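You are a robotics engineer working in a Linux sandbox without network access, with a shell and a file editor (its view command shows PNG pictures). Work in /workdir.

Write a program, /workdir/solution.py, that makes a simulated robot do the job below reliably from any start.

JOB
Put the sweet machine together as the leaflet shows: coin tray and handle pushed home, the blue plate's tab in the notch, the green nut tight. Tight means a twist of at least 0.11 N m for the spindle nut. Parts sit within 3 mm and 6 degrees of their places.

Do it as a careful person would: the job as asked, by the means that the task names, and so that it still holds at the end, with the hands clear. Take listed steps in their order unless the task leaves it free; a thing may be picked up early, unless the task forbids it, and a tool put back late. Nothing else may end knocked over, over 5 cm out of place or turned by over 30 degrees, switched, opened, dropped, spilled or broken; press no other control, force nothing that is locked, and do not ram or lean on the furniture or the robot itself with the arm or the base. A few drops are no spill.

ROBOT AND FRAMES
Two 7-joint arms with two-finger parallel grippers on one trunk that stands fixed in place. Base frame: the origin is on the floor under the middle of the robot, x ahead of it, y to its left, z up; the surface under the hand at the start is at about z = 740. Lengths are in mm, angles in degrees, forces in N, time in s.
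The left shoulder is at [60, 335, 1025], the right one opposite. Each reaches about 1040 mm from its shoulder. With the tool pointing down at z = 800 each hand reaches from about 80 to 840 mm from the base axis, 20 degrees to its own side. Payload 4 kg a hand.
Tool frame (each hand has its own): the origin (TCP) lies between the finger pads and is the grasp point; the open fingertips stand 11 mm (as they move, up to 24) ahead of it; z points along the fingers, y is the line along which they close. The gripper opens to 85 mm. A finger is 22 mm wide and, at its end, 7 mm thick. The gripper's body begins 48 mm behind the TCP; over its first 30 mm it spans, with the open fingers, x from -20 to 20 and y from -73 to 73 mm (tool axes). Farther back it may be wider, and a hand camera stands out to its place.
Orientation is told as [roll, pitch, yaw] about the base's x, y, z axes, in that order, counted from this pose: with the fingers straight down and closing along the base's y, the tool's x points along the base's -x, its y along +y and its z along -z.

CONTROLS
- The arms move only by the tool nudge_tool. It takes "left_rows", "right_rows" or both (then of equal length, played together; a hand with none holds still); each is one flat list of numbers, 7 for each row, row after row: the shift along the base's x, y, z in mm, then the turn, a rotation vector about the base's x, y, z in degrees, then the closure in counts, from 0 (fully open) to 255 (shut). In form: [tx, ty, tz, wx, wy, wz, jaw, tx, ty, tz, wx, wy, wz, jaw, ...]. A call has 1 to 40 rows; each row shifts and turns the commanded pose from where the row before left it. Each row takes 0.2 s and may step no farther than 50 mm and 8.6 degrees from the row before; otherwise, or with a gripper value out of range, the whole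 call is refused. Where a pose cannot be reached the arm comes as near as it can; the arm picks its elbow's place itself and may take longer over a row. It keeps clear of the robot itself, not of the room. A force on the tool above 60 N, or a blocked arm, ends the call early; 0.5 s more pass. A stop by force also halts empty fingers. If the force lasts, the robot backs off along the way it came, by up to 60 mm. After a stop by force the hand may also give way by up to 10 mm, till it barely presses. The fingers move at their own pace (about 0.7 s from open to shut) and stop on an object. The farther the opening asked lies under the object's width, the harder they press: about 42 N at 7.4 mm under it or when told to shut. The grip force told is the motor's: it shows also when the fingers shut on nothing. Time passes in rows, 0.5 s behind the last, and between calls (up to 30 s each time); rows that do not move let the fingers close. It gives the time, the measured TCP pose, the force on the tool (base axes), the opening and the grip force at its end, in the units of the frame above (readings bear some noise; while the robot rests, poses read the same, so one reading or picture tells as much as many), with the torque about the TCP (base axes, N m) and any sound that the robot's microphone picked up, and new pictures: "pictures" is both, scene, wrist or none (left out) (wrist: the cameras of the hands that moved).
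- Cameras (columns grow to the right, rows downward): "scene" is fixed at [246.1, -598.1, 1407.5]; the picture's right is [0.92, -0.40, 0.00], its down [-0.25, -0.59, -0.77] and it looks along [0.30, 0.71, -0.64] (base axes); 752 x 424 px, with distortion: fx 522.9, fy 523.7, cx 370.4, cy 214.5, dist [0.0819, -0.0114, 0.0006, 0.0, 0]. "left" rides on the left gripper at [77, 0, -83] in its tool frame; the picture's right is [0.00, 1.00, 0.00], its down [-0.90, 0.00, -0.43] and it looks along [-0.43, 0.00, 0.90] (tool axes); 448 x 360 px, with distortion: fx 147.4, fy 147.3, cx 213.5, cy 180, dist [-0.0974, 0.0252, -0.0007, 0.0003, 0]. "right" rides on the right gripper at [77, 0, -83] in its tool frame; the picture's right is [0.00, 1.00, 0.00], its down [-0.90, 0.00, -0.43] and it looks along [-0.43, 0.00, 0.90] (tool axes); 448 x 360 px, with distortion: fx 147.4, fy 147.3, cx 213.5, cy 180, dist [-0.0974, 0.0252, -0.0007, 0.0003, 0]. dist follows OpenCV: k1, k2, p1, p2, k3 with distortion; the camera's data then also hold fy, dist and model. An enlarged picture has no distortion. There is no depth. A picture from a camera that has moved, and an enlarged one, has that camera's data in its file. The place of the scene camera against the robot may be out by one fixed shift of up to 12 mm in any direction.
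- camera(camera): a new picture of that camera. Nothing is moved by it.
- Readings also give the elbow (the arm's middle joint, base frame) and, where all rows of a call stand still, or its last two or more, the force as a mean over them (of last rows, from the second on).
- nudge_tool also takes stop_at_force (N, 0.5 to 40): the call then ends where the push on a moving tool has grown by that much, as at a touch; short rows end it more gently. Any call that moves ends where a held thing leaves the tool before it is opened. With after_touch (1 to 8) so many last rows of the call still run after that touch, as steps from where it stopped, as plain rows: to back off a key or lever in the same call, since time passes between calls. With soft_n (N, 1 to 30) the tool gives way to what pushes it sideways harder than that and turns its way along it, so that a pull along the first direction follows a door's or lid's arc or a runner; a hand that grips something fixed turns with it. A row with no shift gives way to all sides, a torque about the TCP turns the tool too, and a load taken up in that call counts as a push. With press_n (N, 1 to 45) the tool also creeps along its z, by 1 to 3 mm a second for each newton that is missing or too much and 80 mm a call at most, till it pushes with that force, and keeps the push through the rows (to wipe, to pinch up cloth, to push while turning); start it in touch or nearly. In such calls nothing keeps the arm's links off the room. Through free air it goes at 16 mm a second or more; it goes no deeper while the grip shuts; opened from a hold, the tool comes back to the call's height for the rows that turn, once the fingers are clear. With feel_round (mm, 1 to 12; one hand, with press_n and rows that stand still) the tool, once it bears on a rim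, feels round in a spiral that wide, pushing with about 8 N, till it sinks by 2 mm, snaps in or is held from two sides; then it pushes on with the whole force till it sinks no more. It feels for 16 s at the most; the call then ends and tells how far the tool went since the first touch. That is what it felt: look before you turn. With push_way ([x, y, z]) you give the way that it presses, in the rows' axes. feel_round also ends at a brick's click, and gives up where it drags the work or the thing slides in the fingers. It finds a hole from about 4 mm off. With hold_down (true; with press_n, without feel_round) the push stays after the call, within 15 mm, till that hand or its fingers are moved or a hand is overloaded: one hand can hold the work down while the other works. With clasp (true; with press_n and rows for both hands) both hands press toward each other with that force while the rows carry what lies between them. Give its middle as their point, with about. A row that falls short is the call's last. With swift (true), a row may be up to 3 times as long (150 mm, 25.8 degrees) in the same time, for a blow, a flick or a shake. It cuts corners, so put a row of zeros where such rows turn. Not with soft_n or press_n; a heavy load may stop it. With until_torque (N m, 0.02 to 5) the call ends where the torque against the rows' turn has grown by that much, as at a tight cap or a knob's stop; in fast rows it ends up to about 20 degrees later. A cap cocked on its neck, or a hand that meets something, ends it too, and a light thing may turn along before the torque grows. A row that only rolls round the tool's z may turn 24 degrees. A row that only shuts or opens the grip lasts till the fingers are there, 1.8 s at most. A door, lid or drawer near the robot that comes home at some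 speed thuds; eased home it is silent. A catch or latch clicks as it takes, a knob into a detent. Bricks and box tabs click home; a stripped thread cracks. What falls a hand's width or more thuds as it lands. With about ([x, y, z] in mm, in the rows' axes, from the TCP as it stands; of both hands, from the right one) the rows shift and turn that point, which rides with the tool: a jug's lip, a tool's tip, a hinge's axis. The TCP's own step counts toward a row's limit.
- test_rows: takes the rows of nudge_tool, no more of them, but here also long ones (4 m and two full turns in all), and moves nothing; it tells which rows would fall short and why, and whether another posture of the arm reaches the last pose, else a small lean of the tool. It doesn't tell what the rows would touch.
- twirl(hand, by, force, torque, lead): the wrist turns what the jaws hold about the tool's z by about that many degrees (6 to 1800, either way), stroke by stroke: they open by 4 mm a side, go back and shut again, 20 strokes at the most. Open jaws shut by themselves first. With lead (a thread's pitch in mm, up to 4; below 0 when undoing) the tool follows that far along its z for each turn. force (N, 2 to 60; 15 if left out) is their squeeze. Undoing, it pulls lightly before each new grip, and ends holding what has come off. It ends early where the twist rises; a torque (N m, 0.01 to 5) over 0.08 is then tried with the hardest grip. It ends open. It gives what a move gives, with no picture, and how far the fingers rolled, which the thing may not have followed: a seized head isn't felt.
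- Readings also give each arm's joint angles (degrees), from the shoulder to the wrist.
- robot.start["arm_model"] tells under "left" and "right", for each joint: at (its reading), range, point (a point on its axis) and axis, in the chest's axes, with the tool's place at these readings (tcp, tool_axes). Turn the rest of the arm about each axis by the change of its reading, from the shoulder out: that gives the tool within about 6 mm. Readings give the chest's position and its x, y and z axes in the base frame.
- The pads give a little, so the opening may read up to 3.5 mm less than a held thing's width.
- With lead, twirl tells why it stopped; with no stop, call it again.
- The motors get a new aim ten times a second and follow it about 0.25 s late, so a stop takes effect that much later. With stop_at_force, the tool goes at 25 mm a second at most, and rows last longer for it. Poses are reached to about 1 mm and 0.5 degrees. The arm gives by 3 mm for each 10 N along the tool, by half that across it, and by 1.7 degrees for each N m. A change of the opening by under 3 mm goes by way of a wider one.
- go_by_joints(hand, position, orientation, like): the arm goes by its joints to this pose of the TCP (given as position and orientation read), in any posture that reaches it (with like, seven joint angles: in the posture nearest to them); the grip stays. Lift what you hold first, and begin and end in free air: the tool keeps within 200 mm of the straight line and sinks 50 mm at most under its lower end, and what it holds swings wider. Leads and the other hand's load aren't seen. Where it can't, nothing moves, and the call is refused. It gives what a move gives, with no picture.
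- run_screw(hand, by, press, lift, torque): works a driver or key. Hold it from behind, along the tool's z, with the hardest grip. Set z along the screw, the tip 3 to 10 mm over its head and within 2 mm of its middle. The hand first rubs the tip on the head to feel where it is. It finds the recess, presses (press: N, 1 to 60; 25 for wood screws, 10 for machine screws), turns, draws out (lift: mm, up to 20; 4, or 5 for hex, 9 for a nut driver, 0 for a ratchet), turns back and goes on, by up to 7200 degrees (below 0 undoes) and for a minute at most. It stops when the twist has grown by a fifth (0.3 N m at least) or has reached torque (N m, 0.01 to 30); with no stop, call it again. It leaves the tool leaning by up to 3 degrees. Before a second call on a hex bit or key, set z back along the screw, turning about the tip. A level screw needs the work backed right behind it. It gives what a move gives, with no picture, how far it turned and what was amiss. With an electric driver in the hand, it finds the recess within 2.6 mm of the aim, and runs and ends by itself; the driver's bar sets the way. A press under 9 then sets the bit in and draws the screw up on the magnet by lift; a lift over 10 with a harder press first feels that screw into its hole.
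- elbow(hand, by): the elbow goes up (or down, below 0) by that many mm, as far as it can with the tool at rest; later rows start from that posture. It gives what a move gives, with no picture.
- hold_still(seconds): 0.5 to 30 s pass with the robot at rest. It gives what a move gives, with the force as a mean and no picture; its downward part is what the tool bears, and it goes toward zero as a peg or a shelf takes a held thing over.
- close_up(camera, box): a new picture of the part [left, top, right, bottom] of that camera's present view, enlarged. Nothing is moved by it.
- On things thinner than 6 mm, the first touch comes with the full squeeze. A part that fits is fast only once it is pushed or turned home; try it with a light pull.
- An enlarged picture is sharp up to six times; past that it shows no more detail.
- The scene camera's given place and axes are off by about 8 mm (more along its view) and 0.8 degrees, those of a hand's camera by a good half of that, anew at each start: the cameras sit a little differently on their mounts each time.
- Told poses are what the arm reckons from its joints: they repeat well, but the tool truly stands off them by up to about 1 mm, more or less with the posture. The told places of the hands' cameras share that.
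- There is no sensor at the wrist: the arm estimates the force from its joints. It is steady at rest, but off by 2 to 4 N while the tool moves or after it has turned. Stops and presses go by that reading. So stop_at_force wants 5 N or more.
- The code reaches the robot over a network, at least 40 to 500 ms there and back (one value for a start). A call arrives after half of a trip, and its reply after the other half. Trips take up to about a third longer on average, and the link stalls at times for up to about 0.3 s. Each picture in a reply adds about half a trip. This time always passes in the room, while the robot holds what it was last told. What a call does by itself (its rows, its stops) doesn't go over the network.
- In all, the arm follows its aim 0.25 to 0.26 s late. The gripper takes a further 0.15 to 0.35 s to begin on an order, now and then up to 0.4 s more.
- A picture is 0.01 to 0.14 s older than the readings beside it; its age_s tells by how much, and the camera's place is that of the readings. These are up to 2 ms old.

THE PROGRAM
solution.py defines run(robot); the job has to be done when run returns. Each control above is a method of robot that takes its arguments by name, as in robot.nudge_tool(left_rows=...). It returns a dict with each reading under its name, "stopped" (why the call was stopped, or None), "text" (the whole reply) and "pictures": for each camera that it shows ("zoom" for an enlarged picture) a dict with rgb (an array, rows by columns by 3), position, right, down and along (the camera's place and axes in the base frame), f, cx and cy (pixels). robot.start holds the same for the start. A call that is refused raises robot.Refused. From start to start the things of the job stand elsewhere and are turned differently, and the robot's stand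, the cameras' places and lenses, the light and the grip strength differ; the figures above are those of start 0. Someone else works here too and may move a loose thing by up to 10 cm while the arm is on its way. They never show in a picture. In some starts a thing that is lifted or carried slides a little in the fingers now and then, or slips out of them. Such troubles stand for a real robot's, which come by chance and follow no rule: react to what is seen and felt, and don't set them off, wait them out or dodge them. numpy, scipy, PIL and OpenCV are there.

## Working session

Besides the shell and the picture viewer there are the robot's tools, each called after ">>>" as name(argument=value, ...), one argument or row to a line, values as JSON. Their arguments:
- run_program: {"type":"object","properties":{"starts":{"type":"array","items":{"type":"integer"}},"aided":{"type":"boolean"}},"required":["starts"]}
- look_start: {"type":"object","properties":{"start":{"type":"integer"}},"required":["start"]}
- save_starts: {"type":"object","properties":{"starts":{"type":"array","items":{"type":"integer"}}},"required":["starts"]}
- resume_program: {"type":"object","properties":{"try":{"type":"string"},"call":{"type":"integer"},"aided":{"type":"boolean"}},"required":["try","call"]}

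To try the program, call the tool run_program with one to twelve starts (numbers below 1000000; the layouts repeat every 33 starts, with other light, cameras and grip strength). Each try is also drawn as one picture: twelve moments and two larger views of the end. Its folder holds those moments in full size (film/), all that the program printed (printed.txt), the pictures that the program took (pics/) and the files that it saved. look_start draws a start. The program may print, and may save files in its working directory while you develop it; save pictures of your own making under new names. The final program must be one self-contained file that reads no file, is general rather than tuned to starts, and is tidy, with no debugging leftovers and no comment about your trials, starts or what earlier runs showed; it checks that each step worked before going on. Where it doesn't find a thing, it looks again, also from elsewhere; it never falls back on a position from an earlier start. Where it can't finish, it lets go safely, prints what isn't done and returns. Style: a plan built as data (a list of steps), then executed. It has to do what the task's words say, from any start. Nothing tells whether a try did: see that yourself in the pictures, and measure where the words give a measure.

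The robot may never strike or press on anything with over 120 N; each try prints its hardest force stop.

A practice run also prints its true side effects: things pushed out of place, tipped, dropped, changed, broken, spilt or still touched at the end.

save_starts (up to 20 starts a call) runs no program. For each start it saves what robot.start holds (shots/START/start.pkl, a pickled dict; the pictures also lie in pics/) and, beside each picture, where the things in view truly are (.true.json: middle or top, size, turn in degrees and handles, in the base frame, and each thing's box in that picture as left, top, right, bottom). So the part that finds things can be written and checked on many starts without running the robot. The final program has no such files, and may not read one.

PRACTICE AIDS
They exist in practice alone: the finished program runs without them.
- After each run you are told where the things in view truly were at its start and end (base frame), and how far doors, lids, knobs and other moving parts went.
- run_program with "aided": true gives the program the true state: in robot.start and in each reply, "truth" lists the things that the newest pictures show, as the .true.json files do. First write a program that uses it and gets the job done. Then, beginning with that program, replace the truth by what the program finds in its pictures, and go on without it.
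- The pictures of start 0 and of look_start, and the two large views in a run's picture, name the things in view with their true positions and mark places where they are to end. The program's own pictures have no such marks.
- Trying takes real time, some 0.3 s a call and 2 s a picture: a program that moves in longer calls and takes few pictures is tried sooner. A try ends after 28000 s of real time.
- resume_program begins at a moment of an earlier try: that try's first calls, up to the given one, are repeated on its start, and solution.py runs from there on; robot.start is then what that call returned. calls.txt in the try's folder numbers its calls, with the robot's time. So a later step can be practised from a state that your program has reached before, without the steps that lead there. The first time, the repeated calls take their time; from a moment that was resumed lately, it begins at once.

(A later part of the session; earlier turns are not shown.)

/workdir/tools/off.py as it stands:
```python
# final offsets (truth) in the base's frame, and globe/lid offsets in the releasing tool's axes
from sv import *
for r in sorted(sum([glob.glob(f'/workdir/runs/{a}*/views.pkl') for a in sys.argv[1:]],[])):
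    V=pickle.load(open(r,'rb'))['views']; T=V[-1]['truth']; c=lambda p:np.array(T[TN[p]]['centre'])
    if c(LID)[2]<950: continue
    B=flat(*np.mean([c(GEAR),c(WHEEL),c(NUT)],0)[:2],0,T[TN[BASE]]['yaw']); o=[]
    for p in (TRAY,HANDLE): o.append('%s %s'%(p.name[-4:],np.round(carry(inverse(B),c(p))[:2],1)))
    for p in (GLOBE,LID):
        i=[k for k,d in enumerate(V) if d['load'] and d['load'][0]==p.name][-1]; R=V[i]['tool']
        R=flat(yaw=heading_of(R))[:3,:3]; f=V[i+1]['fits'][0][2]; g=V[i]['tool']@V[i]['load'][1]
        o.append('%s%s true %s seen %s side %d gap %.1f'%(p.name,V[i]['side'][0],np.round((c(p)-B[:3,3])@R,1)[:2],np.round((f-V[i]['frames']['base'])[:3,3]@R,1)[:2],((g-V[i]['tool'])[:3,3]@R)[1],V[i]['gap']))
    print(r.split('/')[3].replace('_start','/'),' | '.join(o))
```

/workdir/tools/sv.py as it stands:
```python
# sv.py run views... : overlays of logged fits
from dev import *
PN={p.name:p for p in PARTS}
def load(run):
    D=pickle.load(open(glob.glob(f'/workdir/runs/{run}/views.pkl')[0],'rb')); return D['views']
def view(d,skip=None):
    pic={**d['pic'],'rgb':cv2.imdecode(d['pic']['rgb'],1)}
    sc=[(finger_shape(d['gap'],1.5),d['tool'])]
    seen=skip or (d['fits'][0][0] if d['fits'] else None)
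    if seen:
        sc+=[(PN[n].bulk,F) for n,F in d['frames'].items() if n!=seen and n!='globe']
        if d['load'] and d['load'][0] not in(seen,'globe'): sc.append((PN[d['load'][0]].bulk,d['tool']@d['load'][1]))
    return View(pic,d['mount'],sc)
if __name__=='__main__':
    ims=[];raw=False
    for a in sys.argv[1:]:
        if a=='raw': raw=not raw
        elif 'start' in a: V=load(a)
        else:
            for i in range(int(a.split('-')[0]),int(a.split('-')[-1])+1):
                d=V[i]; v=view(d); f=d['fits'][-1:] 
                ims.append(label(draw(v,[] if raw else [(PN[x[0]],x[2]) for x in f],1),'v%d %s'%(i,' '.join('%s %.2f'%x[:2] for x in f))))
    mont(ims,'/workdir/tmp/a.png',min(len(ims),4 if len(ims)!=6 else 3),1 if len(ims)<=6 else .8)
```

>>> run_program(
  starts=[42,37,43,44,45,47],
  aided=true,
)

```text
start 42: the program ran to its end; ended at 806 s after 473 calls; force stops 0; side effects: none; picture: runs/044_start42/film.png
truly, at the start (base frame, mm): sweet machine base middle [621.0, 95.0, 813.0], turned -94.0 degrees; coin tray middle [478.0, 26.0, 753.0], turned -23.0 degrees; wing handle middle [468.0, 127.0, 748.0], turned 56.0 degrees; drive gear middle [344.0, 298.0, 749.0], turned 46.0 degrees; pocket wheel middle [493.0, 251.0, 751.0], turned -55.0 degrees; cover plate middle [496.0, -96.0, 747.0], turned 92.0 degrees; sweet machine globe middle [665.0, 243.0, 790.0], turned 88.0 degrees; sweet machine lid middle [648.0, -80.0, 761.0], turned -139.0 degrees; spindle nut middle [377.0, 51.0, 748.0], turned 79.0 degrees; square post middle [540.0, 380.0, 841.0], turned -90.0 degrees; square post middle [620.0, 380.0, 841.0], turned -90.0 degrees; brass thumb nut middle [435.0, 350.0, 748.0], turned 90.0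 degrees; small soy sauce bottle middle [585.0, -260.0, 801.0], turned 3.0 degrees; post block middle [580.0, 380.0, 754.0], turned -90.0 degrees; brass thumb nut middle [400.0, 410.0, 748.0], turned 90.0 degrees; small fish sauce bottle middle [660.0, -260.0, 801.0], turned 10.0 degrees
truly, at the end (base frame, mm): sweet machine base middle [621.0, 95.0, 813.0], turned -94.0 degrees; coin tray middle [596.0, 96.0, 758.0], turned -95.0 degrees; wing handle middle [550.0, 101.0, 792.0], turned -94.0 degrees; drive gear middle [630.0, 95.0, 824.0], turned 50.0 degrees; pocket wheel middle [630.0, 95.0, 844.0], turned -94.0 degrees; cover plate middle [648.0, 93.0, 862.0], turned -95.0 degrees; sweet machine globe middle [630.0, 95.0, 897.0], turned 84.0 degrees; sweet machine lid middle [630.0, 95.0, 960.0], turned -143.0 degrees; spindle nut middle [630.0, 95.0, 878.0], turned 86.0 degrees; square post middle [540.0, 380.0, 841.0], turned -90.0 degrees; peg hook middle [467.0, 551.0, 769.0], turned -90.0 degrees; square post middle [620.0, 380.0, 841.0], turned -90.0 degrees; bottle cap middle [494.0, -460.0, 749.0], turned 90.0 degrees; bottle cap middle [482.0, -400.0, 749.0], turned 90.0 degrees; peg hook middle [467.0, 617.0, 769.0], turned -90.0 degrees; brass thumb nut middle [400.0, 410.0, 748.0], turned 90.0 degrees
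push the coin tray home: the coin tray is not firm in the fingers
see that the coin tray is still home: the coin tray is not where it was
The sweet machine is put together.
t 805.5 real 672 views 130

start 37: the program ran to its end; ended at 758 s after 422 calls; force stops 0; side effects: none; picture: runs/044_start37/film.png
truly, at the start (base frame, mm): sweet machine base middle [747.0, 25.0, 813.0], turned -113.0 degrees; coin tray middle [485.0, -69.0, 753.0], turned 34.0 degrees; wing handle middle [584.0, -15.0, 748.0], turned 113.0 degrees; drive gear middle [529.0, 57.0, 749.0], turned 5.0 degrees; pocket wheel middle [589.0, 194.0, 751.0], turned -93.0 degrees; cover plate middle [571.0, -208.0, 747.0], turned 136.0 degrees; sweet machine globe middle [733.0, 216.0, 790.0], turned -88.0 degrees; sweet machine lid middle [725.0, -138.0, 761.0], turned -90.0 degrees; spindle nut middle [600.0, -91.0, 748.0], turned -94.0 degrees; square post middle [640.0, 330.0, 841.0], turned -90.0 degrees; bottle cap middle [582.0, -330.0, 749.0], turned 90.0 degrees; brass thumb nut middle [535.0, 300.0, 748.0], turned 90.0 degrees; brass thumb nut middle [500.0, 360.0, 748.0], turned 90.0 degrees; small soy sauce bottle middle [685.0, -310.0, 801.0], turned 3.0 degrees; bottle cap middle [594.0, -390.0, 749.0], turned 90.0 degrees; small cooking oil bottle middle [685.0, -385.0, 801.0], turned -16.0 degrees
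truly, at the end (base frame, mm): sweet machine base middle [666.0, 65.0, 813.0], turned -118.0 degrees; coin tray middle [645.0, 77.0, 758.0], turned -119.0 degrees; wing handle middle [604.0, 98.0, 792.0], turned -118.0 degrees; drive gear middle [675.0, 61.0, 824.0], turned 12.0 degrees; pocket wheel middle [674.0, 61.0, 844.0], turned -118.0 degrees; cover plate middle [690.0, 52.0, 862.0], turned -121.0 degrees; sweet machine globe middle [674.0, 61.0, 897.0], turned -83.0 degrees; sweet machine lid middle [673.0, 61.0, 960.0], turned -56.0 degrees; spindle nut middle [674.0, 60.0, 878.0], turned -73.0 degrees; peg hook middle [567.0, 501.0, 769.0], turned -90.0 degrees; peg hook middle [567.0, 567.0, 769.0], turned -90.0 degrees; hook bar middle [472.0, 600.0, 753.0], turned -90.0 degrees; bottle cap middle [582.0, -450.0, 749.0], turned 90.0 degrees; bottle cap middle [594.0, -510.0, 749.0], turned 90.0 degrees; brass thumb nut middle [500.0, 360.0, 748.0], turned 90.0 degrees; square post middle [640.0, 330.0, 841.0], turned -90.0 degrees
The sweet machine is put together.
t 757.5 real 594 views 101

start 43: the program ran to its end; ended at 733 s after 419 calls; force stops 0; side effects: none; picture: runs/044_start43/film.png
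truly, at the start (base frame, mm): sweet machine base middle [666.0, 38.0, 813.0], turned -92.0 degrees; coin tray middle [424.0, -175.0, 753.0], turned -104.0 degrees; wing handle middle [536.0, 10.0, 748.0], turned -107.0 degrees; drive gear middle [494.0, 85.0, 749.0], turned 76.0 degrees; pocket wheel middle [509.0, 219.0, 751.0], turned 2.0 degrees; cover plate middle [573.0, -104.0, 747.0], turned 18.0 degrees; sweet machine globe middle [710.0, 196.0, 790.0], turned -75.0 degrees; sweet machine lid middle [727.0, -129.0, 761.0], turned -86.0 degrees; spindle nut middle [467.0, -32.0, 748.0], turned -27.0 degrees; square post middle [590.0, 330.0, 841.0], turned -90.0 degrees; brass thumb nut middle [485.0, 300.0, 748.0], turned 90.0 degrees; square post middle [670.0, 330.0, 841.0], turned -90.0 degrees; brass thumb nut middle [450.0, 360.0, 748.0], turned 90.0 degrees; small soy sauce bottle middle [635.0, -310.0, 801.0], turned 3.0 degrees; bottle cap middle [532.0, -330.0, 749.0], turned 90.0 degrees; small fish sauce bottle middle [710.0, -310.0, 801.0], turned 10.0 degrees
truly, at the end (base frame, mm): sweet machine base middle [666.0, 37.0, 813.0], turned -92.0 degrees; coin tray middle [643.0, 40.0, 758.0], turned -92.0 degrees; wing handle middle [595.0, 40.0, 792.0], turned -92.0 degrees; drive gear middle [674.0, 38.0, 824.0], turned 68.0 degrees; pocket wheel middle [675.0, 37.0, 844.0], turned -1.0 degrees; cover plate middle [693.0, 36.0, 862.0], turned -94.0 degrees; sweet machine globe middle [675.0, 37.0, 897.0], turned -72.0 degrees; sweet machine lid middle [675.0, 37.0, 960.0], turned -57.0 degrees; spindle nut middle [675.0, 37.0, 878.0], turned -47.0 degrees; peg hook middle [517.0, 501.0, 769.0], turned -90.0 degrees; peg hook middle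 [517.0, 567.0, 769.0], turned -90.0 degrees; square post middle [590.0, 330.0, 841.0], turned -90.0 degrees; bottle cap middle [532.0, -450.0, 749.0], turned 90.0 degrees; bottle cap middle [544.0, -510.0, 749.0], turned 90.0 degrees; hook bar middle [422.0, 600.0, 753.0], turned -90.0 degrees; bottle cap middle [544.0, -390.0, 749.0], turned 90.0 degrees
make room in front of the base: the wing handle is not where it was
The sweet machine is put together.
t 733.1 real 613 views 114

start 44: the program ran to its end; ended at 863 s after 412 calls; force stops 0; side effects: none; picture: runs/044_start44/film.png
truly, at the start (base frame, mm): sweet machine base middle [655.0, -2.0, 813.0], turned -87.0 degrees; coin tray middle [486.0, -69.0, 753.0], turned 155.0 degrees; wing handle middle [359.0, -65.0, 748.0], turned -71.0 degrees; drive gear middle [376.0, 99.0, 749.0], turned -113.0 degrees; pocket wheel middle [491.0, 69.0, 751.0], turned -80.0 degrees; cover plate middle [497.0, -228.0, 747.0], turned -104.0 degrees; sweet machine globe middle [670.0, 151.0, 790.0], turned 5.0 degrees; sweet machine lid middle [637.0, -159.0, 761.0], turned 74.0 degrees; spindle nut middle [355.0, -137.0, 748.0], turned -42.0 degrees; square post middle [540.0, 280.0, 841.0], turned -90.0 degrees; square post middle [620.0, 280.0, 841.0], turned -90.0 degrees; brass thumb nut middle [435.0, 250.0, 748.0], turned 90.0 degrees; post block middle [580.0, 280.0, 754.0], turned -90.0 degrees; brass thumb nut middle [400.0, 310.0, 748.0], turned 90.0 degrees; small soy sauce bottle middle [585.0, -360.0, 801.0], turned 3.0 degrees; bottle cap middle [482.0, -380.0, 749.0], turned 90.0 degrees
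truly, at the end (base frame, mm): sweet machine base middle [655.0, -2.0, 813.0], turned -87.0 degrees; coin tray middle [632.0, -5.0, 758.0], turned -87.0 degrees; wing handle middle [585.0, -6.0, 792.0], turned -87.0 degrees; drive gear middle [664.0, -1.0, 824.0], turned -107.0 degrees; pocket wheel middle [664.0, -2.0, 844.0], turned -87.0 degrees; cover plate middle [683.0, 0.0, 862.0], turned -88.0 degrees; sweet machine globe middle [664.0, -2.0, 897.0], turned 14.0 degrees; sweet machine lid middle [664.0, -3.0, 960.0], turned 74.0 degrees; spindle nut middle [664.0, -1.0, 878.0], turned -42.0 degrees; peg hook middle [467.0, 517.0, 769.0], turned -90.0 degrees; peg hook middle [467.0, 451.0, 769.0], turned -90.0 degrees; small cooking oil bottle middle [585.0, -435.0, 801.0], turned -16.0 degrees; bottle cap middle [482.0, -500.0, 749.0], turned 90.0 degrees; peg hook middle [467.0, 583.0, 769.0], turned -90.0 degrees; bottle cap middle [494.0, -440.0, 749.0], turned 90.0 degrees; hook rest middle [495.0, 550.0, 754.0], turned -90.0 degrees
put the globe on: the globe is not firm in the fingers
The sweet machine is put together.
t 863.1 real 677 views 103

start 45: the program ran to its end; ended at 716 s after 401 calls; force stops 0; side effects: none; picture: runs/044_start45/film.png
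truly, at the start (base frame, mm): sweet machine base middle [691.0, -126.0, 813.0], turned -118.0 degrees; coin tray middle [503.0, -63.0, 753.0], turned 78.0 degrees; wing handle middle [429.0, 25.0, 748.0], turned -103.0 degrees; drive gear middle [417.0, 133.0, 749.0], turned -75.0 degrees; pocket wheel middle [533.0, 72.0, 751.0], turned 40.0 degrees; cover plate middle [467.0, -199.0, 747.0], turned -92.0 degrees; sweet machine globe middle [689.0, 80.0, 790.0], turned -89.0 degrees; sweet machine lid middle [694.0, -303.0, 762.0], turned 85.0 degrees; spindle nut middle [541.0, -160.0, 748.0], turned -41.0 degrees; square post middle [590.0, 230.0, 841.0], turned -90.0 degrees; brass thumb nut middle [485.0, 200.0, 748.0], turned 90.0 degrees; brass thumb nut middle [450.0, 260.0, 748.0], turned 90.0 degrees; small soy sauce bottle middle [635.0, -410.0, 801.0], turned 3.0 degrees; square post middle [670.0, 230.0, 841.0], turned -90.0 degrees; bottle cap middle [532.0, -430.0, 749.0], turned 90.0 degrees; small cooking oil bottle middle [635.0, -485.0, 801.0], turned -16.0 degrees
truly, at the end (base frame, mm): sweet machine base middle [691.0, -125.0, 813.0], turned -119.0 degrees; coin tray middle [671.0, -113.0, 758.0], turned -119.0 degrees; wing handle middle [629.0, -90.0, 792.0], turned -119.0 degrees; drive gear middle [698.0, -129.0, 824.0], turned -79.0 degrees; pocket wheel middle [698.0, -129.0, 844.0], turned 61.0 degrees; cover plate middle [715.0, -139.0, 862.0], turned -122.0 degrees; sweet machine globe middle [699.0, -129.0, 897.0], turned -88.0 degrees; sweet machine lid middle [699.0, -130.0, 960.0], turned 88.0 degrees; spindle nut middle [699.0, -130.0, 878.0], turned -29.0 degrees; peg hook middle [517.0, 467.0, 769.0], turned -90.0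 degrees; peg hook middle [517.0, 533.0, 769.0], turned -90.0 degrees; hook bar middle [422.0, 500.0, 753.0], turned -90.0 degrees; peg hook middle [517.0, 401.0, 769.0], turned -90.0 degrees; bottle cap middle [544.0, -490.0, 749.0], turned 90.0 degrees; hook rest middle [545.0, 500.0, 754.0], turned -90.0 degrees; bottle cap middle [532.0, -550.0, 749.0], turned 90.0 degrees
The sweet machine is put together.
t 715.6 real 588 views 96

start 47: the program ran to its end; ended at 644 s after 397 calls; force stops 0; side effects: none; picture: runs/044_start47/film.png
truly, at the start (base frame, mm): sweet machine base middle [691.0, 79.0, 813.0], turned -75.0 degrees; coin tray middle [438.0, 15.0, 753.0], turned -88.0 degrees; wing handle middle [553.0, 112.0, 748.0], turned -148.0 degrees; drive gear middle [375.0, 190.0, 749.0], turned 158.0 degrees; pocket wheel middle [503.0, 255.0, 751.0], turned 16.0 degrees; cover plate middle [533.0, -97.0, 747.0], turned -111.0 degrees; sweet machine globe middle [651.0, 245.0, 790.0], turned -104.0 degrees; sweet machine lid middle [695.0, -84.0, 761.0], turned -98.0 degrees; spindle nut middle [424.0, -70.0, 748.0], turned -173.0 degrees; square post middle [590.0, 380.0, 841.0], turned -90.0 degrees; brass thumb nut middle [485.0, 350.0, 748.0], turned 90.0 degrees; square post middle [670.0, 380.0, 841.0], turned -90.0 degrees; brass thumb nut middle [450.0, 410.0, 748.0], turned 90.0 degrees; small soy sauce bottle middle [635.0, -260.0, 801.0], turned 3.0 degrees; post block middle [630.0, 380.0, 754.0], turned -90.0 degrees; bottle cap middle [532.0, -280.0, 749.0], turned 90.0 degrees
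truly, at the end (base frame, mm): sweet machine base middle [690.0, 79.0, 813.0], turned -75.0 degrees; coin tray middle [668.0, 72.0, 758.0], turned -75.0 degrees; wing handle middle [622.0, 60.0, 792.0], turned -75.0 degrees; drive gear middle [699.0, 80.0, 824.0], turned 175.0 degrees; pocket wheel middle [700.0, 81.0, 844.0], turned 15.0 degrees; cover plate middle [717.0, 85.0, 862.0], turned -77.0 degrees; sweet machine globe middle [698.0, 80.0, 897.0], turned -80.0 degrees; sweet machine lid middle [699.0, 79.0, 960.0], turned -113.0 degrees; spindle nut middle [699.0, 81.0, 878.0], turned -165.0 degrees; square post middle [590.0, 380.0, 841.0], turned -90.0 degrees; peg hook middle [517.0, 551.0, 769.0], turned -90.0 degrees; bottle cap middle [544.0, -460.0, 749.0], turned 90.0 degrees; brass thumb nut middle [450.0, 410.0, 748.0], turned 90.0 degrees; bottle cap middle [532.0, -400.0, 749.0], turned 90.0 degrees; peg hook middle [517.0, 617.0, 769.0], turned -90.0 degrees; square post middle [670.0, 380.0, 841.0], turned -90.0 degrees
push the wing handle home: the wing handle is not firm in the fingers
The sweet machine is put together.
t 644.3 real 560 views 112
```

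```bash
cd /workdir && python3 tools/off.py 044 | head -40; grep -n "VERIFY\|TROUBLE" runs/044_start42/trace.txt | cut -c1-160 | head -40
```

```text
044/37 tray [ -0.7 -33.6] | ndle [  0.1 -79.6] | globel true [-0.4 -0.3] seen [-0.6  0. ] side 55 gap 4.9 | lidr true [-1.  1.] seen [-0.1  0.9] side 0 gap 25.5
044/42 tray [  1.4 -34. ] | ndle [ -0.4 -80.2] | globel true [0. 0.] seen [0.1 0.1] side 55 gap 5.0 | lidl true [0. 0.] seen [0.3 0.1] side 0 gap 25.7
044/43 tray [ -1.6 -31.7] | ndle [  0.1 -79.7] | globel true [0.5 0.1] seen [-0.   0.5] side 56 gap 4.8 | lidr true [ 0.1 -0.5] seen [-1.9  2.1] side 0 gap 25.5
044/44 tray [  2.  -32.1] | ndle [  0.5 -79.1] | globel true [ 0.6 -0.4] seen [ 0.6 -0.1] side 55 gap 5.1 | lidl true [ 0.7 -1.5] seen [ 0.2 -1.6] side 0 gap 25.0
044/45 tray [ -1.  -31.8] | ndle [ -0.8 -79.7] | glober true [0.7 0.3] seen [0.3 0.4] side 56 gap 5.2 | lidr true [ 0.9 -0.3] seen [0.1 0.8] side 0 gap 25.6
044/47 tray [  0.3 -32.5] | ndle [ -0.1 -80. ] | globel true [-0.5 -1.4] seen [-0.5 -1. ] side 56 gap 5.2 | lidl true [ 1.  -1.4] seen [ 0.7 -1.4] side 0 gap 25.6
141: 176.6  156  106    TROUBLE the coin tray is not firm in the fingers
242: 282.1  261  163    VERIFY coin tray [0.7 -1.9 -0.0] [0.2 0.0 0.3] 2.2
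262: 285.4  266  168   VERIFY coin tray [0.7 -1.8 -0.0] [0.4 0.0 0.3] 2.1
270: 290.5  268  171     TROUBLE the coin tray is not where it was
316: 325.7  306  198   VERIFY coin tray [1.1 -1.4 0.0] [0.2 0.0 0.3] 1.7
392: 389.3  353  239    VERIFY wing handle [0.0 -1.6 -0.0] [0.1 -0.0 -0.0] 1.7
444: 430.7  386  264    VERIFY drive gear [-0.3 -0.2 -1.1] [-0.7 -1.1 89.3] -0.5
499: 476.6  419  292    VERIFY pocket wheel [-0.4 0.5 0.6] [-0.1 -0.2 90.9] 0.7
565: 525.3  455  325    VERIFY cover plate [0.0 -0.1 1.6] [-3.8 -1.5 0.9] -1.7
617: 563.1  482  350    VERIFY spindle nut [-0.0 -0.0 1.0] [0.2 0.3 90.3] 1.0
727: 722.8  614  415    VERIFY spindle nut [-0.0 0.0 1.1] [-0.1 0.2 90.4] 1.2
738: 722.8  616  417    VERIFY cover plate [-0.0 -0.1 1.4] [0.7 -1.9 -0.7] 2.4
785: 757.1  640  439    VERIFY globe [0.0 0.1 0.1] [0.1 0.1 90.0] 0.3
834: 792.7  664  463    VERIFY lid [-0.1 0.1 -0.4] [0.4 -0.1 90.2] 0.1
847: 797.0  668  467   VERIFY wing handle [-0.4 -1.4 -0.0] [0.2 -0.0 -0.1] 1.5
```

```bash
cd /workdir && sed -n '120,320p' runs/044_start42/trace.txt | grep -v "> travel\|< \|FIT v.*n1 " | cut -c1-215 | sed 's/ q \[.*\]//' | head -120
```

```text
 155.0  145   94        . n l 7 [0.0 0.0 55.0]  -> [386.4 127.4 821.5] [0.1 0.0 89.8] e [-0.8 0.1 0.3] F [-1 0 -2] Tz 0.01 g 43.9 0  
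 155.0  145   94    > measure wing handle
 155.0  146   95       FIT v38 wing handle 1.26 [385.3 125.2 740.0] y-90.1 l0.0 n3 TRUE d[-0.8 0.2] y-90 l0 z740
 155.0  146   95 > fit_part coin tray
 155.0  146   95  > take coin tray .
 160.1  148   97      . n l 19 [82.8 362.7 188.8]  -> [469.5 489.9 1010.0] [-0.1 0.0 180.0] e [-0.5 -0.1 0.0] F [-1 -1 -0] Tz 0.04 g 43.9 0  
 165.7  150   99      . n r 21 [-14.4 465.6 -187.2]  -> [454.8 -24.3 821.6] [0.0 38.0 -112.6] e [-0.8 0.1 -1.2] F [-0 -3 -0] Tz 0.56 g 32.0 0  
 165.7  150   99   > measure coin tray
 165.7  151  100      FIT v39 coin tray 1.18 [476.9 28.0 740.0] y-23.1 l0.0 n3 TRUE d[-1.2 1.8] y-23 l0 z740
 169.2  152  101     . n r 12 [-9.3 -19.3 -29.8]  -> [446.3 -43.6 792.3] [0.0 38.0 -113.1] e [0.0 0.2 -0.7] F [1 -1 2] Tz 0.31 g 32.0 0  
 171.4  153  102     . n r 8 [7.7 18.0 -24.5] {'stop_at_force': 14} -> [453.5 -25.4 767.4] [0.0 38.0 -113.1] e [-0.5 0.2 -0.4] F [-0 0 -1] Tz -0.01 g 32.0 0  
 172.9  154  103     . n r 1 [0.0 0.0 0.0]  -> [453.5 -25.4 767.6] [0.0 38.0 -113.2] e [-0.5 0.2 -0.2] F [0 -1 -1] Tz 0.1 g 9.9 25  
 172.9  154  103  > lift
 174.5  154  104     . n r 5 [0.0 0.0 12.0]  -> [453.1 -25.2 779.5] [0.0 37.9 -113.1] e [-0.9 0.4 -0.3] F [1 -0 -3] Tz 0.07 g 9.9 25  
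 174.5  154  104  > bring
 176.6  156  106      . n r 14 [-37.0 136.6 44.3]  -> [438.5 32.5 797.2] [-0.1 38.2 -142.5] e [21.5 -78.4 -26.9] F [-1 0 -0] Tz 0.11 g 0.0 20 row 7 (right hand): the held thing left the 
 176.6  156  106    TROUBLE the coin tray is not firm in the fingers
 176.6  156  106 > recover
 176.6  156  106  > free_hand
 176.6  156  106   > draw_back 32
 178.1  156  107      . n r 1 [0.0 0.0 0.0]  -> [437.7 30.6 796.3] [-0.3 38.2 -142.6] e [-0.8 -1.9 -0.9] F [-2 -2 -1] Tz 0.13 g 32.0 0  
 180.1  157  108      . n r 7 [-26.9 -20.8 43.2]  -> [411.3 9.9 838.9] [-0.3 38.1 -142.6] e [-0.3 -1.8 -1.5] F [0 -2 -2] Tz 0.27 g 32.0 0  
 180.1  157  108  > face coin tray
 183.8  158  110      . n r 9 [48.3 96.0 4.6]  -> [459.5 106.2 844.0] [-0.2 29.7 175.9] e [-0.4 -1.5 -1.0] F [-2 -2 -3] Tz 0.21 g 85.1 0  
 183.8  158  110   > measure base
 183.8  160  111      FIT v40 base 1.14 [627.9 95.7 739.4] y-95.1 l0.0 n3 TRUE d[-2.1 1.5] y-94 l0 z740
 183.8  160  111  > seating coin tray
 183.8  161  112  > survey
 183.8  161  112    > unwind
 188.0  162  113       . n r 9 [0.0 0.0 225.0]  -> [458.9 105.6 1068.9] [-0.3 29.6 175.9] e [-1.0 -2.1 -1.1] F [0 -2 -2] Tz 0.11 g 85.1 0  
 195.6  165  114       . g r 0 [0.0 0.0 0.0] {'hand': 'right'} -> [649.7 -335.1 1124.8] [0.2 50.2 -179.7] e [189.8 -442.8 54.8] F [-1 -1 -1] Tz 0.28 g 85.1 0  
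 198.5  166  116      . n r 11 [-159.7 215.1 -54.8]  -> [489.7 -119.9 1070.0] [0.0 11.1 179.7] e [-0.3 0.1 0.0] F [-1 -2 -2] Tz 0.07 g 85.1 0  
 198.5  172  119     FIT v44 cover plate 1.12 [513.8 -92.9 739.9] y91.7 l0.0 n3 TRUE d[-0.9 2.5] y92 l0 z740
 198.5  175  120     FIT v45 coin tray 0.95 [477.4 49.0 740.1] y-37.5 l0.0 n3 TRUE d[0.3 -0.2] y-37 l0 z740
 198.5  176  121     FIT v46 spindle nut 1.06 [376.8 55.2 740.0] y32.3 l0.0 n3 TRUE d[-0.2 4.2] y79 l0 z740
 208.2  181  123      . n r 14 [-20.0 -370.0 -60.0]  -> [469.8 -489.4 1009.5] [0.1 -0.2 -180.0] e [-0.2 0.6 -0.5] F [-2 0 -3] Tz 0.13 g 85.1 0  
 212.4  187  125      . n l 13 [20.0 -310.0 60.0]  -> [489.0 179.5 1069.8] [0.0 10.8 179.9] e [-1.0 -0.5 -0.2] F [0 -1 -2] Tz 0.07 g 85.1 0  
 212.4  191  127     FIT v48 base 1.06 [629.3 95.1 740.0] y-4.3 l0.0 n3 TRUE d[7.6 -8.9] y-94 l0 z740
 212.4  193  129     FIT v50 pocket wheel 1.08 [492.0 251.3 740.2] y35.0 l0.0 n3 TRUE d[-0.9 0.4] y-55 l0 z740
 212.4  196  130     FIT v51 drive gear 1.10 [342.5 297.7 740.0] y-8.9 l0.0 n3 TRUE d[-1.4 -0.3] y46 l0 z740
 212.4  197  131     FIT v52 spindle nut 1.08 [376.9 51.0 740.0] y-11.2 l0.0 n3 TRUE d[-0.1 0.0] y79 l0 z740
 212.4  199  132     FIT v53 wing handle 1.34 [385.6 125.3 740.0] y-90.0 l0.0 n3 TRUE d[-0.5 0.3] y-90 l0 z740
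 212.4  199  132  > make_room
 212.4  199  132   > best_stand list8
 212.4  199  132 > fit_part coin tray
 212.4  199  132  > take coin tray .
 223.4  203  134      . n l 13 [-20.0 310.0 -60.0]  -> [469.8 489.8 1009.5] [0.0 -0.1 179.9] e [-0.2 -0.2 -0.5] F [-0 -0 2] Tz 0.14 g 85.1 0  
 229.2  209  136      . n r 22 [-28.1 492.6 -187.2]  -> [441.2 3.3 822.7] [0.1 37.6 -127.5] e [-0.7 0.7 -0.1] F [-1 -0 -1] Tz 0.13 g 31.7 0  
 229.2  209  136   > measure coin tray
 229.2  211  137      FIT v54 coin tray 1.17 [475.9 50.9 740.0] y-37.4 l0.0 n3 TRUE d[-1.2 1.7] y-37 l0 z740
 232.5  214  138     . n r 11 [-13.4 -13.8 -29.8]  -> [427.9 -9.9 792.8] [0.1 37.6 -127.5] e [-0.6 1.2 -0.2] F [0 -2 -1] Tz 0.27 g 31.7 0  
 234.2  216  139     . n r 5 [0.6 -1.2 0.2]  -> [428.2 -11.3 792.7] [0.1 37.6 -127.5] e [-0.3 -0.2 -0.3] F [0 -0 -2] Tz 0.18 g 31.7 0  
 236.4  218  140     . n r 8 [12.3 15.8 -24.9] {'stop_at_force': 14} -> [441.0 5.4 767.9] [0.1 37.6 -127.5] e [0.5 0.9 0.1] F [-1 -1 0] Tz -0.13 g 31.7 0  
 237.6  220  141     . n r 1 [0.0 0.0 0.0]  -> [441.1 5.4 768.1] [0.1 37.6 -127.5] e [0.6 0.9 0.3] F [-1 0 0] Tz -0.17 g 9.9 25  
 237.6  220  141  > lift
 239.2  222  142     . n r 5 [0.0 0.0 12.0]  -> [441.0 5.1 780.1] [0.1 37.6 -127.5] e [0.5 0.6 0.3] F [-1 0 -1] Tz -0.25 g 9.9 25  
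 239.2  222  142  > bring
 242.6  228  144      . n r 12 [-22.5 106.4 44.8]  -> [418.6 110.7 824.3] [-0.1 37.5 175.6] e [0.6 -0.2 -0.3] F [-1 -1 -0] Tz 0.01 g 9.9 24  
 242.6  228  144   > measure base
 242.6  230  145      FIT v55 base 1.09 [627.9 95.5 739.4] y-95.3 l0.0 n3 TRUE d[-2.0 1.3] y-94 l0 z740
 242.6  230  145   > measure_load
 242.6  233  146      FIT v56 coin tray 1.24 [474.7 107.0 795.7] y-94.6 l0.5 n5 TRUE d[-1.5 2.0] y-95 l0 z796
 242.6  234  146      FIT v56 coin tray 1.23 [474.8 107.0 796.0] y-94.6 l0.1 n5 TRUE d[-1.4 2.0] y-95 l0 z796
 242.6  234  146     HELD coin tray [-1.66 -0.50 -0.93] [-0.2 0.0 0.2]
 247.4  237  147     . n r 4 [14.6 1.7 -38.0]  -> [433.5 112.6 785.8] [-0.3 37.9 174.9] e [0.9 -0.0 -0.8] F [-2 0 1] Tz -0.15 g 9.9 24  
 248.8  238  148     . n r 4 [0.0 0.0 -12.0]  -> [433.2 113.3 774.1] [-0.3 37.9 174.9] e [0.6 0.7 -0.5] F [-0 -1 -1] Tz -0.06 g 9.9 24  
 248.8  238  148  > pass_gate ((0,-83.50,1.20),(0,0,0.10))
 250.6  239  149     . n r 6 [24.4 -2.2 0.0]  -> [457.8 110.6 774.0] [-0.3 37.9 174.9] e [0.8 0.2 -0.6] F [-2 -0 -1] Tz -0.07 g 9.9 24  
 250.6  239  149   > measure_load
 250.6  240  150      FIT v57 coin tray 1.17 [513.5 106.2 745.8] y-95.2 l0.3 n5 TRUE d[-1.7 1.2] y-95 l0 z746
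 250.6  242  150      FIT v57 coin tray 1.13 [513.6 106.2 746.0] y-95.2 l0.3 n5 TRUE d[-1.6 1.2] y-95 l0 z746
 250.6  242  150     HELD coin tray [-2.08 -0.27 -1.26] [-0.2 0.0 0.2]
 254.4  243  151     . n r 5 [0.6 0.2 -0.0]  -> [458.4 111.2 774.4] [-0.3 37.9 174.9] e [0.8 0.6 -0.2] F [-2 -1 0] Tz -0.01 g 9.9 26  
 256.1  245  152     . n r 5 [-0.8 -0.6 0.2]  -> [458.3 110.7 774.6] [-0.3 37.9 174.9] e [0.7 0.1 -0.0] F [-2 -2 1] Tz 0.07 g 9.9 25  
 257.6  246  153     . n r 4 [5.7 -0.7 -0.1]  -> [463.6 109.6 774.0] [-0.3 37.9 174.9] e [-0.4 -0.4 -0.5] F [-1 -0 0] Tz -0.17 g 9.9 25  
 257.6  246  153   > push [540.7 103.0 773.5] h-5.0 t38.0 [1.0 -0.1 -0.0]
 262.5  249  154      . n r 21 [78.2 -7.2 -1.0] {'stop_at_force': 12} -> [539.6 102.2 772.7] [-0.2 37.6 174.8] e [-2.6 -0.6 -0.8] F [-6 -0 -2] Tz 0.27 g 9.9 24  
 262.5  249  154  > let_go
 263.5  250  155     . n r 2 [-2.6 -0.6 -0.8]  -> [539.4 102.0 772.6] [-0.2 37.9 174.7] e [-0.2 -0.2 -0.1] F [-2 0 1] Tz 0.35 g 9.9 25  
 263.5  250  155   > draw_back 32
 264.9  251  156      . n r 1 [0.0 0.0 0.0]  -> [538.8 101.0 772.6] [-0.2 37.9 174.8] e [-0.8 -1.2 -0.1] F [-0 -1 0] Tz 0.25 g 32.0 0  
 267.0  252  157      . n r 7 [-33.7 3.0 43.3]  -> [505.3 104.5 815.5] [-0.2 37.9 174.8] e [-0.6 -0.7 -0.5] F [-0 -0 -2] Tz 0.02 g 32.0 0  
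 267.0  252  157  > verify coin tray (0,0,0.10)
 267.0  252  157   > is_home coin tray (0,0,0.10) 2.90
 267.0  252  157    > face coin tray
 267.0  252  157      > unwind
 269.8  253  158         . n r 11 [0.0 0.0 254.0]  -> [505.4 104.0 1069.5] [0.1 37.6 175.0] e [-0.5 -1.2 -0.5] F [0 1 -1] Tz -0.1 g 84.8 0  
 276.9  256  159         . g r 0 [0.0 0.0 0.0] {'hand': 'right'} -> [650.2 -335.0 1125.4] [0.2 50.2 -179.8] e [144.3 -440.2 55.4] F [2 0 -0] Tz 0.05 g 84.8 0  
 282.1  258  161        . n r 22 [-191.5 446.0 -281.0]  -> [457.7 110.9 843.8] [0.0 29.9 174.8] e [-1.0 -0.1 -0.6] F [1 0 -0] Tz 0.12 g 84.8 0  
 282.1  258  161     > measure base
 282.1  260  162        FIT v58 base 1.15 [627.9 95.6 739.3] y-94.9 l0.0 n3 TRUE d[-2.0 1.4] y-94 l0 z740
 282.1  260  162    > seating coin tray [596.5 98.3 745.4] y-94.9 l0.0
 282.1  261  163    VERIFY coin tray [0.7 -1.9 -0.0] [0.2 0.0 0.3] 2.2
 282.1  261  163 > make_room
 282.1  261  163  > best_stand (lid,globe,pocket wheel,cover plate,drive gear,spindle nut,wing handle)
 282.1  261  163 > keep_home coin tray
 282.1  261  163  > is_home coin tray (0,0,0) 1.70
 282.1  261  163   > face coin tray
 285.4  262  165       . n r 4 [-0.1 -0.8 -0.1]  -> [458.4 109.7 844.3] [-0.1 29.9 174.7] e [-0.2 -0.5 0.0] F [0 0 -2] Tz 0.09 g 84.8 0  
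 285.4  262  165    > measure base
 285.4  264  166       FIT v60 base 1.13 [628.1 95.6 739.3] y-94.9 l0.0 n3 TRUE d[-1.9 1.3] y-94 l0 z740
 285.4  264  166   > seating coin tray [596.6 98.2 745.3] y-94.9 l0.0
 285.4  266  168   VERIFY coin tray [0.7 -1.8 -0.0] [0.4 0.0 0.3] 2.1
 285.4  266  168  > fit_part coin tray
 285.4  266  168   > take coin tray .
 290.5  267  170       . n r 6 [77.8 -7.8 -16.6]  -> [535.9 101.9 827.8] [0.1 38.3 175.3] e [-0.5 -0.5 0.1] F [1 -0 0] Tz 0.12 g 31.7 0  
 290.5  267  170    > measure coin tray
 290.5  268  171       FIT v63 coin tray 0.00 None n0 
 290.5  268  171     TROUBLE the coin tray is not where it was
 290.5  268  171 > recover
 290.5  268  171  > free_hand
 290.5  268  171   > draw_back 32
 291.6  268  172      . n r 1 [0.0 0.0 0.0]  -> [535.8 102.0 828.0] [0.0 38.3 175.3] e [-0.6 -0.4 0.3] F [-0 0 1] Tz 0.08 g 31.7 0  
 293.7  270  173      . n r 7 [-34.1 2.7 43.1]  -> [501.2 104.2 870.4] [0.0 38.3 175.3] e [-1.1 -1.0 -0.3] F [0 0 -1] Tz 0.09 g 31.7 0  
 293.7  270  173  > face coin tray
 296.2  271  175      . n r 5 [-43.6 4.8 -26.4]  -> [457.7 109.0 844.3] [-0.1 29.8 174.8] e [-0.9 -1.0 0.0] F [1 0 -1] Tz 0.07 g 84.8 0  
 296.2  271  175   > measure base
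 296.2  273  176      FIT v64 base 1.10 [627.8 95.7 739.6] y-94.8 l0.1 n3 TRUE d[-2.2 1.5] y-94 l0 z740
 296.2  273  176  > seating coin tray
 296.2  274  177  > survey
```

```bash
cd /workdir && sed -n '283,335p' runs/044_start42/trace.txt | grep -v "> travel\|< " | cut -c1-200 | sed 's/ q \[.*\]//' | head -50; sed -n 1,131p src/b_parts.py | grep -n "TRAY\|BASE = \|RUNS" | head; 
```

```text
 296.2  274  177     FIT v65 coin tray 0.17 [578.2 99.9 745.6] y-94.9 l0.1 n1 TRUE d[-18.0 3.9] y-95 l0 z745
 296.2  274  177     FIT v65 coin tray 0.79 [594.0 97.9 745.4] y-94.6 l0.2 n1 TRUE d[-2.2 1.9] y-95 l0 z745
 296.2  274  177     FIT v65 coin tray 0.82 [594.3 97.8 745.3] y-94.6 l0.2 n1 TRUE d[-1.9 1.8] y-95 l0 z745
 296.2  274  177     FIT v65 coin tray 0.82 [594.3 97.9 745.3] y-94.6 l0.1 n1 TRUE d[-1.9 1.9] y-95 l0 z745
 296.2  274  177  > survey
 301.6  276  179      . n r 13 [31.4 -230.0 225.7]  -> [488.4 -120.7 1070.6] [-0.1 10.9 -179.8] e [-1.6 -0.7 0.6] F [-1 1 -0] Tz 0.03 g 84.8 0  
 301.6  279  181     FIT v67 lid 1.05 [647.0 -78.1 740.0] y-0.0 l0.0 n1 TRUE d[-1.0 1.9] y-139 l0 z740
 301.6  282  182     FIT v68 cover plate 1.12 [513.9 -92.9 739.8] y91.7 l0.0 n3 TRUE d[-0.8 2.5] y92 l0 z740
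 301.6  283  183     FIT v69 spindle nut 1.08 [376.8 55.2 740.0] y-12.2 l0.0 n3 TRUE d[-0.2 4.2] y79 l0 z740
 310.4  285  185      . n r 14 [-20.0 -370.0 -60.0]  -> [468.6 -490.9 1010.2] [0.0 0.1 180.0] e [-1.4 -0.9 0.2] F [-1 1 -2] Tz 0.06 g 84.8 0  
 313.7  287  187      . n l 13 [20.0 -310.0 60.0]  -> [489.4 179.9 1069.9] [-0.4 10.9 179.6] e [-0.6 -0.1 -0.1] F [2 -1 -2] Tz -0.08 g 85.1 0  
 313.7  291  189     FIT v71 base 1.08 [629.4 94.8 739.9] y-4.3 l0.0 n3 TRUE d[7.8 -9.1] y-94 l0 z740
 313.7  291  189     FIT v71 base 1.08 [629.4 94.8 740.0] y-94.3 l0.0 n1 TRUE d[-0.6 0.5] y-94 l0 z740
 313.7  293  190     FIT v72 globe 1.23 [663.9 243.7 740.0] y-0.1 l0.0 n1 TRUE d[-1.1 0.7] y88 l0 z740
 313.7  295  191     FIT v73 pocket wheel 1.09 [492.2 251.2 740.1] y35.0 l0.0 n3 TRUE d[-0.7 0.3] y-55 l0 z740
 313.7  298  192     FIT v74 drive gear 1.07 [342.6 297.6 740.0] y-9.0 l0.0 n3 TRUE d[-1.3 -0.4] y46 l0 z740
 313.7  300  193     FIT v75 spindle nut 1.09 [377.1 51.0 740.0] y-10.4 l0.0 n3 TRUE d[0.1 0.0] y79 l0 z740
 313.7  301  194     FIT v76 wing handle 1.23 [386.0 125.3 740.0] y-89.7 l0.0 n3 TRUE d[-0.1 0.3] y-90 l0 z740
 313.7  301  194 > keep_home coin tray
 313.7  301  194  > is_home coin tray (0,0,0) 1.70
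 313.7  301  194   > face coin tray
 325.7  303  196       . n l 10 [-30.1 -72.5 -225.0]  -> [459.1 107.2 845.7] [-0.4 29.8 175.7] e [-0.8 -0.3 0.7] F [0 -1 -0] Tz -0.05 g 85.1 0  
 325.7  303  196    > measure base
 325.7  305  197       FIT v77 base 1.13 [629.4 94.7 740.2] y-94.2 l0.0 n3 TRUE d[-0.6 0.3] y-94 l0 z740
 325.7  305  197   > seating coin tray [597.9 97.0 745.3] y-94.2 l0.0
 325.7  306  198      FIT v78 coin tray 0.98 [596.3 96.1 745.3] y-94.0 l0.2 n1 TRUE d[0.1 0.1] y-95 l0 z745
 325.7  306  198   VERIFY coin tray [1.1 -1.4 0.0] [0.2 0.0 0.3] 1.7
 325.7  306  198 > fit_part wing handle
 325.7  306  198  > take wing handle .
 331.6  308  200      . n l 17 [10.1 382.5 165.0]  -> [468.4 490.2 1010.3] [-0.3 0.2 -179.9] e [-1.6 0.2 0.3] F [-1 -1 -3] Tz 0.03 g 85.1 0  
 337.8  311  202      . n r 25 [-95.5 615.2 -189.9]  -> [374.0 125.1 819.4] [0.0 17.6 -179.8] e [-0.5 -0.1 -0.7] F [-0 0 -0] Tz 0.15 g 62.0 0  
 337.8  311  202   > measure wing handle
 337.8  312  203      FIT v79 wing handle 1.38 [384.3 127.3 740.0] y-90.5 l0.0 n3 TRUE d[-1.8 2.3] y-90 l0 z740
 340.6  313  204     . n r 9 [-11.6 2.3 -24.6]  -> [361.8 127.5 795.1] [0.0 17.6 179.7] e [-1.1 0.0 -0.4] F [-0 -0 1] Tz 0.12 g 62.0 0  
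 342.3  314  205     . n r 5 [1.1 -0.0 0.4]  -> [363.8 127.7 795.4] [0.0 17.6 179.7] e [0.9 0.2 -0.1] F [-1 0 0] Tz 0.08 g 62.0 0  
 343.9  315  206     . n r 5 [-0.9 -0.2 0.1]  -> [362.6 127.3 795.6] [0.0 17.6 179.7] e [-0.3 -0.2 0.1] F [-1 -0 -1] Tz 0.07 g 62.0 0  
 346.1  316  207     . n r 8 [10.2 0.1 -30.5] {'stop_at_force': 14} -> [372.8 127.2 765.1] [0.0 17.6 179.7] e [0.0 -0.2 0.0] F [0 1 -0] Tz 0.06 g 62.0 0  
 347.9  317  208     . n r 1 [0.0 0.0 0.0]  -> [372.9 127.5 765.4] [0.0 17.7 179.7] e [0.1 0.1 0.3] F [-1 0 2] Tz 0.05 g 43.9 24  
 347.9  317  208  > lift
 349.5  318  209     . n r 5 [0.0 0.0 12.0]  -> [372.7 127.5 776.6] [0.0 17.6 179.7] e [-0.1 0.1 -0.5] F [0 -0 -2] Tz 0.0 g 43.9 24  
 349.5  318  209  > bring
78:BASE = Part(
84:TRAY = Part(
129:PARTS = (BASE, LID, GLOBE, WHEEL, PLATE, GEAR, TRAY, NUT, HANDLE)
```

```bash
cd /workdir && sed -n 1,131p src/b_parts.py
```

```text
# ---------------------------------------------------------------- the hand and the parts

TABLE = 740.0


def fingertip(gap):
    """How far the fingertips stand ahead of the TCP at this opening."""
    return np.sqrt(57.15 ** 2 - (gap / 2 - 5.7) ** 2) - 32.7


def finger_shape(gap, margin=0.0):
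    tip = fingertip(gap) + margin
    links = ((11, 6.5, -37.5, 0), (7, 12, -44, -7), (14, 33, -56, -44))
    return [bar(half + margin, *sorted(side * (gap / 2 + np.array([-margin, thick + margin]))), tip + back, tip + front)
            for side in (-1, 1) for half, thick, back, front in links]


@lru_cache(maxsize=None)
def hand_skin(gap):
    """Points on the hand, its camera and its wrist, in the tool frame."""
    knuckle = 62 + gap * 11 / 85
    return skin(finger_shape(gap) + [
        bar(18, -knuckle, knuckle, -100, -56), bar(20, -42, 42, -56, -48), box(-57, -30, -18, 18, -124, -82),
        box(30, 100, -18, 18, -116, -82), box(0, 80, -46, 46, -172, -140), Disc(46, -260, -100)], 16)


def pointing(position=(0, 0, 0), heading=0.0, tilt=0.0):
    """A tool pose: the camera stands out toward the heading, and the fingers lean that way by tilt."""
    return flat(*position, heading) @ pose(turn=(0, -tilt, 0)) @ pose(turn=(180, 0, 0))


Grip = namedtuple("Grip", "tool pivot width opening cost")


def grips(tip, width, opening, headings, tilts, period=360):
    """Tool poses in a part's frame with the fingertips at tip; the first tilt is liked best."""
    return [Grip(flat(yaw=spin) @ pointing(tip + 0.12 * abs(tilt) * UP, heading, tilt) @ flat(z=-fingertip(width)),
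                 flat(yaw=spin) @ flat(*tip, heading), width, opening, min(abs(tilt - tilts[0]) / 20, 1))
            for spin, heading, tilt in product(range(0, 360, period), headings, tilts)]


class Part:
    """A shape standing on z = 0, its colour, how it is held and where it sits in the base's frame.

    Clarity is the share of its edges that a picture shows as a rule.
    The shape repeats every period degrees about z; with a period of 0 it is round.
    Falls are the turns by which it may come to lie otherwise; the rescues are the grips to stand it up again.
    """

    def __init__(self, name, shape, colour, clarity, period, holds, seat=(0, 0, 0), bulk=None, opaque=True,
                 falls=(), rescues=()):
        self.name, self.shape, self.colour, self.clarity, self.period = name, shape, colour, clarity, period
        self.grips, self.rescues, self.seat, self.bulk, self.opaque = holds, rescues, pose(seat), bulk or shape, opaque
        self.skin = skin(self.bulk, 10)
        self.middle = (self.skin.min(0) + self.skin.max(0)) / 2
        self.radius = length((self.skin - self.middle)[:, :2]).max()
        self.size = length(self.skin - self.middle).max()
        self.rests = [flat(*-carry(turn, self.middle)[:2], -carry(turn, self.skin)[:, 2].min()) @ turn for turn in falls]
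        self.rests.insert(0, flat(*-self.middle[:2]))


# Ranges of log(green), log(red / green) and log(blue / green), each counted from the table's.
RED = ((-1.2, 0.2), (0.4, 1.6), (-0.1, 0.4))
YELLOW = ((0.35, 1.3), (-0.4, 0.15), (-1.3, -0.2))
BLUE = ((-0.4, 0.7), (-1.0, -0.35), (0.5, 1.1))
GREEN = ((-0.3, 0.9), (-1.2, -0.5), (-0.5, -0.05))
WHITE = ((0.55, 1.6), (-0.38, -0.09), (0.06, 0.32))
CHROME = ((0.3, 1.6), (-0.38, -0.07), (0.06, 0.32))
GLASS = ((0.1, 1.3), (-0.35, -0.09), (0.08, 0.3))
BLACK = ((-1.2, 0.1), (-0.35, -0.1), (0.11, 0.32))
BARE = ((-0.7, 0.45), (-0.08, 0.12), (-0.1, 0.08))

TEETH = [Block(carry(flat(yaw=spin), [(24, -3.06, 0), (28.1, -0.96, 0), (28.1, 0.96, 0), (24, 3.06, 0)]), 0, 8)
         for spin in range(0, 360, 15)]
POCKETS = [bore(10.8, centre) for centre in 31 * around(np.arange(0.0, 360, 90))]
SPINDLE_TOP, RING_TOP, SHAFT_END = 145.0, 119.0, -80.0

BASE = Part(
    "base",
    [bar(62, -62, 62, 2.5, 75, fillet=1), Disc(61, 75, 107, [bore(49.3)]),
     Disc(53.85, 107, RING_TOP, [bore(49.3), bar(10, 45, 56, 106, 120)]), Disc(4.15, 75, SPINDLE_TOP, fillet=1.5),
     bar(29.9, -64, -62, 33, 73), bar(4, SHAFT_END, -62, 49, 57, fillet=0.8), box(36, 55.2, -64.8, -62, 37, 62)],
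    RED, 0.75, 360, grips(55 * around(45.0) + 81 * UP, 13.5, 34, (-45, 135), (0, 20), 90))
TRAY = Part(
    "coin tray",
    [bar(29.2, -29.8, 49.6, 1.1, 21, [bar(26.9, -27.5, 47.3, 3, 30)], 1.2),
     bar(33.9, -33.3, -30.4, 0, 26, fillet=0.8), bar(4.85, -50, -33.3, 1, 20, fillet=1.5)],
    BLACK, 0.62, 360,
    grips((0, -43.3, 4), 10, 32, (90,), (38,)) + grips((0, -48.5, 3), 10, 32, (90, 270), (0,))
    + grips((0, 8, 6), 58, 78, (90, 270), (0,)),
    seat=(0, -31.6, 5.3))
HANDLE = Part(
    "wing handle",
    [bar(22, -14.15, -1.45, 0.25, 15.7, fillet=4.3), bar(7.92, -1.5, 14, 0.15, 15.85)],
    CHROME, 0.55, 360,
    grips((0, -4.7, 1.9), 44, 62, (90,), (18, 30)) + grips((0, -7, 2.5), 44, 62, (90, 270), (0, 20, -20))
    + grips((0, 0, 2.5), 28, 44, (0, 180), (0, 20, -20)),
    seat=(0, -79, 45))
GEAR = Part(
    "drive gear",
    [Disc(25.6, 0, 8, [bore(5.05)]), Disc(11, 8, 18, [bore(5.05)])] + TEETH,
    WHITE, 0.58, 15, grips((0, 0, 9.2), 22, 40, (0,), (0, 15), 30),
    seat=(0, 0, 75), bulk=[Disc(27, 0, 8), Disc(11, 8, 18, [bore(5)])])
WHEEL = Part(
    "pocket wheel",
    [Disc(47, 0, 10, [bore(5.03)] + POCKETS), Disc(12, 10, 22, [bore(5.03)])],
    YELLOW, 0.85, 90, grips((0, 0, 11.3), 24, 42, (0,), (0, 20), 30), seat=(0, 0, 93))
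PLATE = Part(
    "cover plate",
    [Block(47 * around(np.linspace(12.66, 167.34, 21)), 0, 3), bar(7.75, 40, 53, 0, 3),
     Disc(16, 0, 3, [bore(5)]), Disc(11, 3, 15, [bore(5)])],
    BLUE, 0.85, 360, grips((0, 0, 4.2), 22, 40, (0,), (0, 20), 30), seat=(0, 0, 115))
NUT = Part(
    "spindle nut",
    [Block(15 * around(np.arange(0.0, 360, 45)), 3.6, 16, [bore(4.3)]), Disc(8, 0, 3.6, [bore(4.3)])],
    GREEN, 0.78, 45, grips((0, 0, 3.1), 28, 44, (22.5,), (0, 20), 45), seat=(0, 0, 130),
    falls=[pose(turn=(0, lean, 0)) @ flat(yaw=22.5) for lean in (90, 180)],
    rescues=grips((0, 0, 3.1), 28, 44, (22.5,), (60, -30, 90, -90), 45)
    + grips((0, 0, -8.7), 28, 44, (22.5,), (150, -120), 45))
GLOBE = Part(
    "globe",
    [Disc(58.15, 0, 100.2, [bore(54.65)])],
    GLASS, 0.68, 0, grips((55.8, 0, 75.6), 5, 34, (90, 270), (0, 15), 30), seat=(0, 0, 107), opaque=False,
    falls=[pose(turn=(0, 90, 0))], rescues=grips((55.8, 0, 75.6), 5, 34, (90, 270), (-15,), 30))
LID = Part(
    "lid",
    [Disc(60.85, 7.8, 13.65, fillet=1.5), Disc(12.6, 28, 43.1, fillet=2.4), Disc(53, 0, 7.8)],
    RED, 0.88, 0, grips((0, 0, 26), 26, 46, (0,), (0, 20), 30), seat=(0, 0, 199.3))
PARTS = (BASE, LID, GLOBE, WHEEL, PLATE, GEAR, TRAY, NUT, HANDLE)
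```

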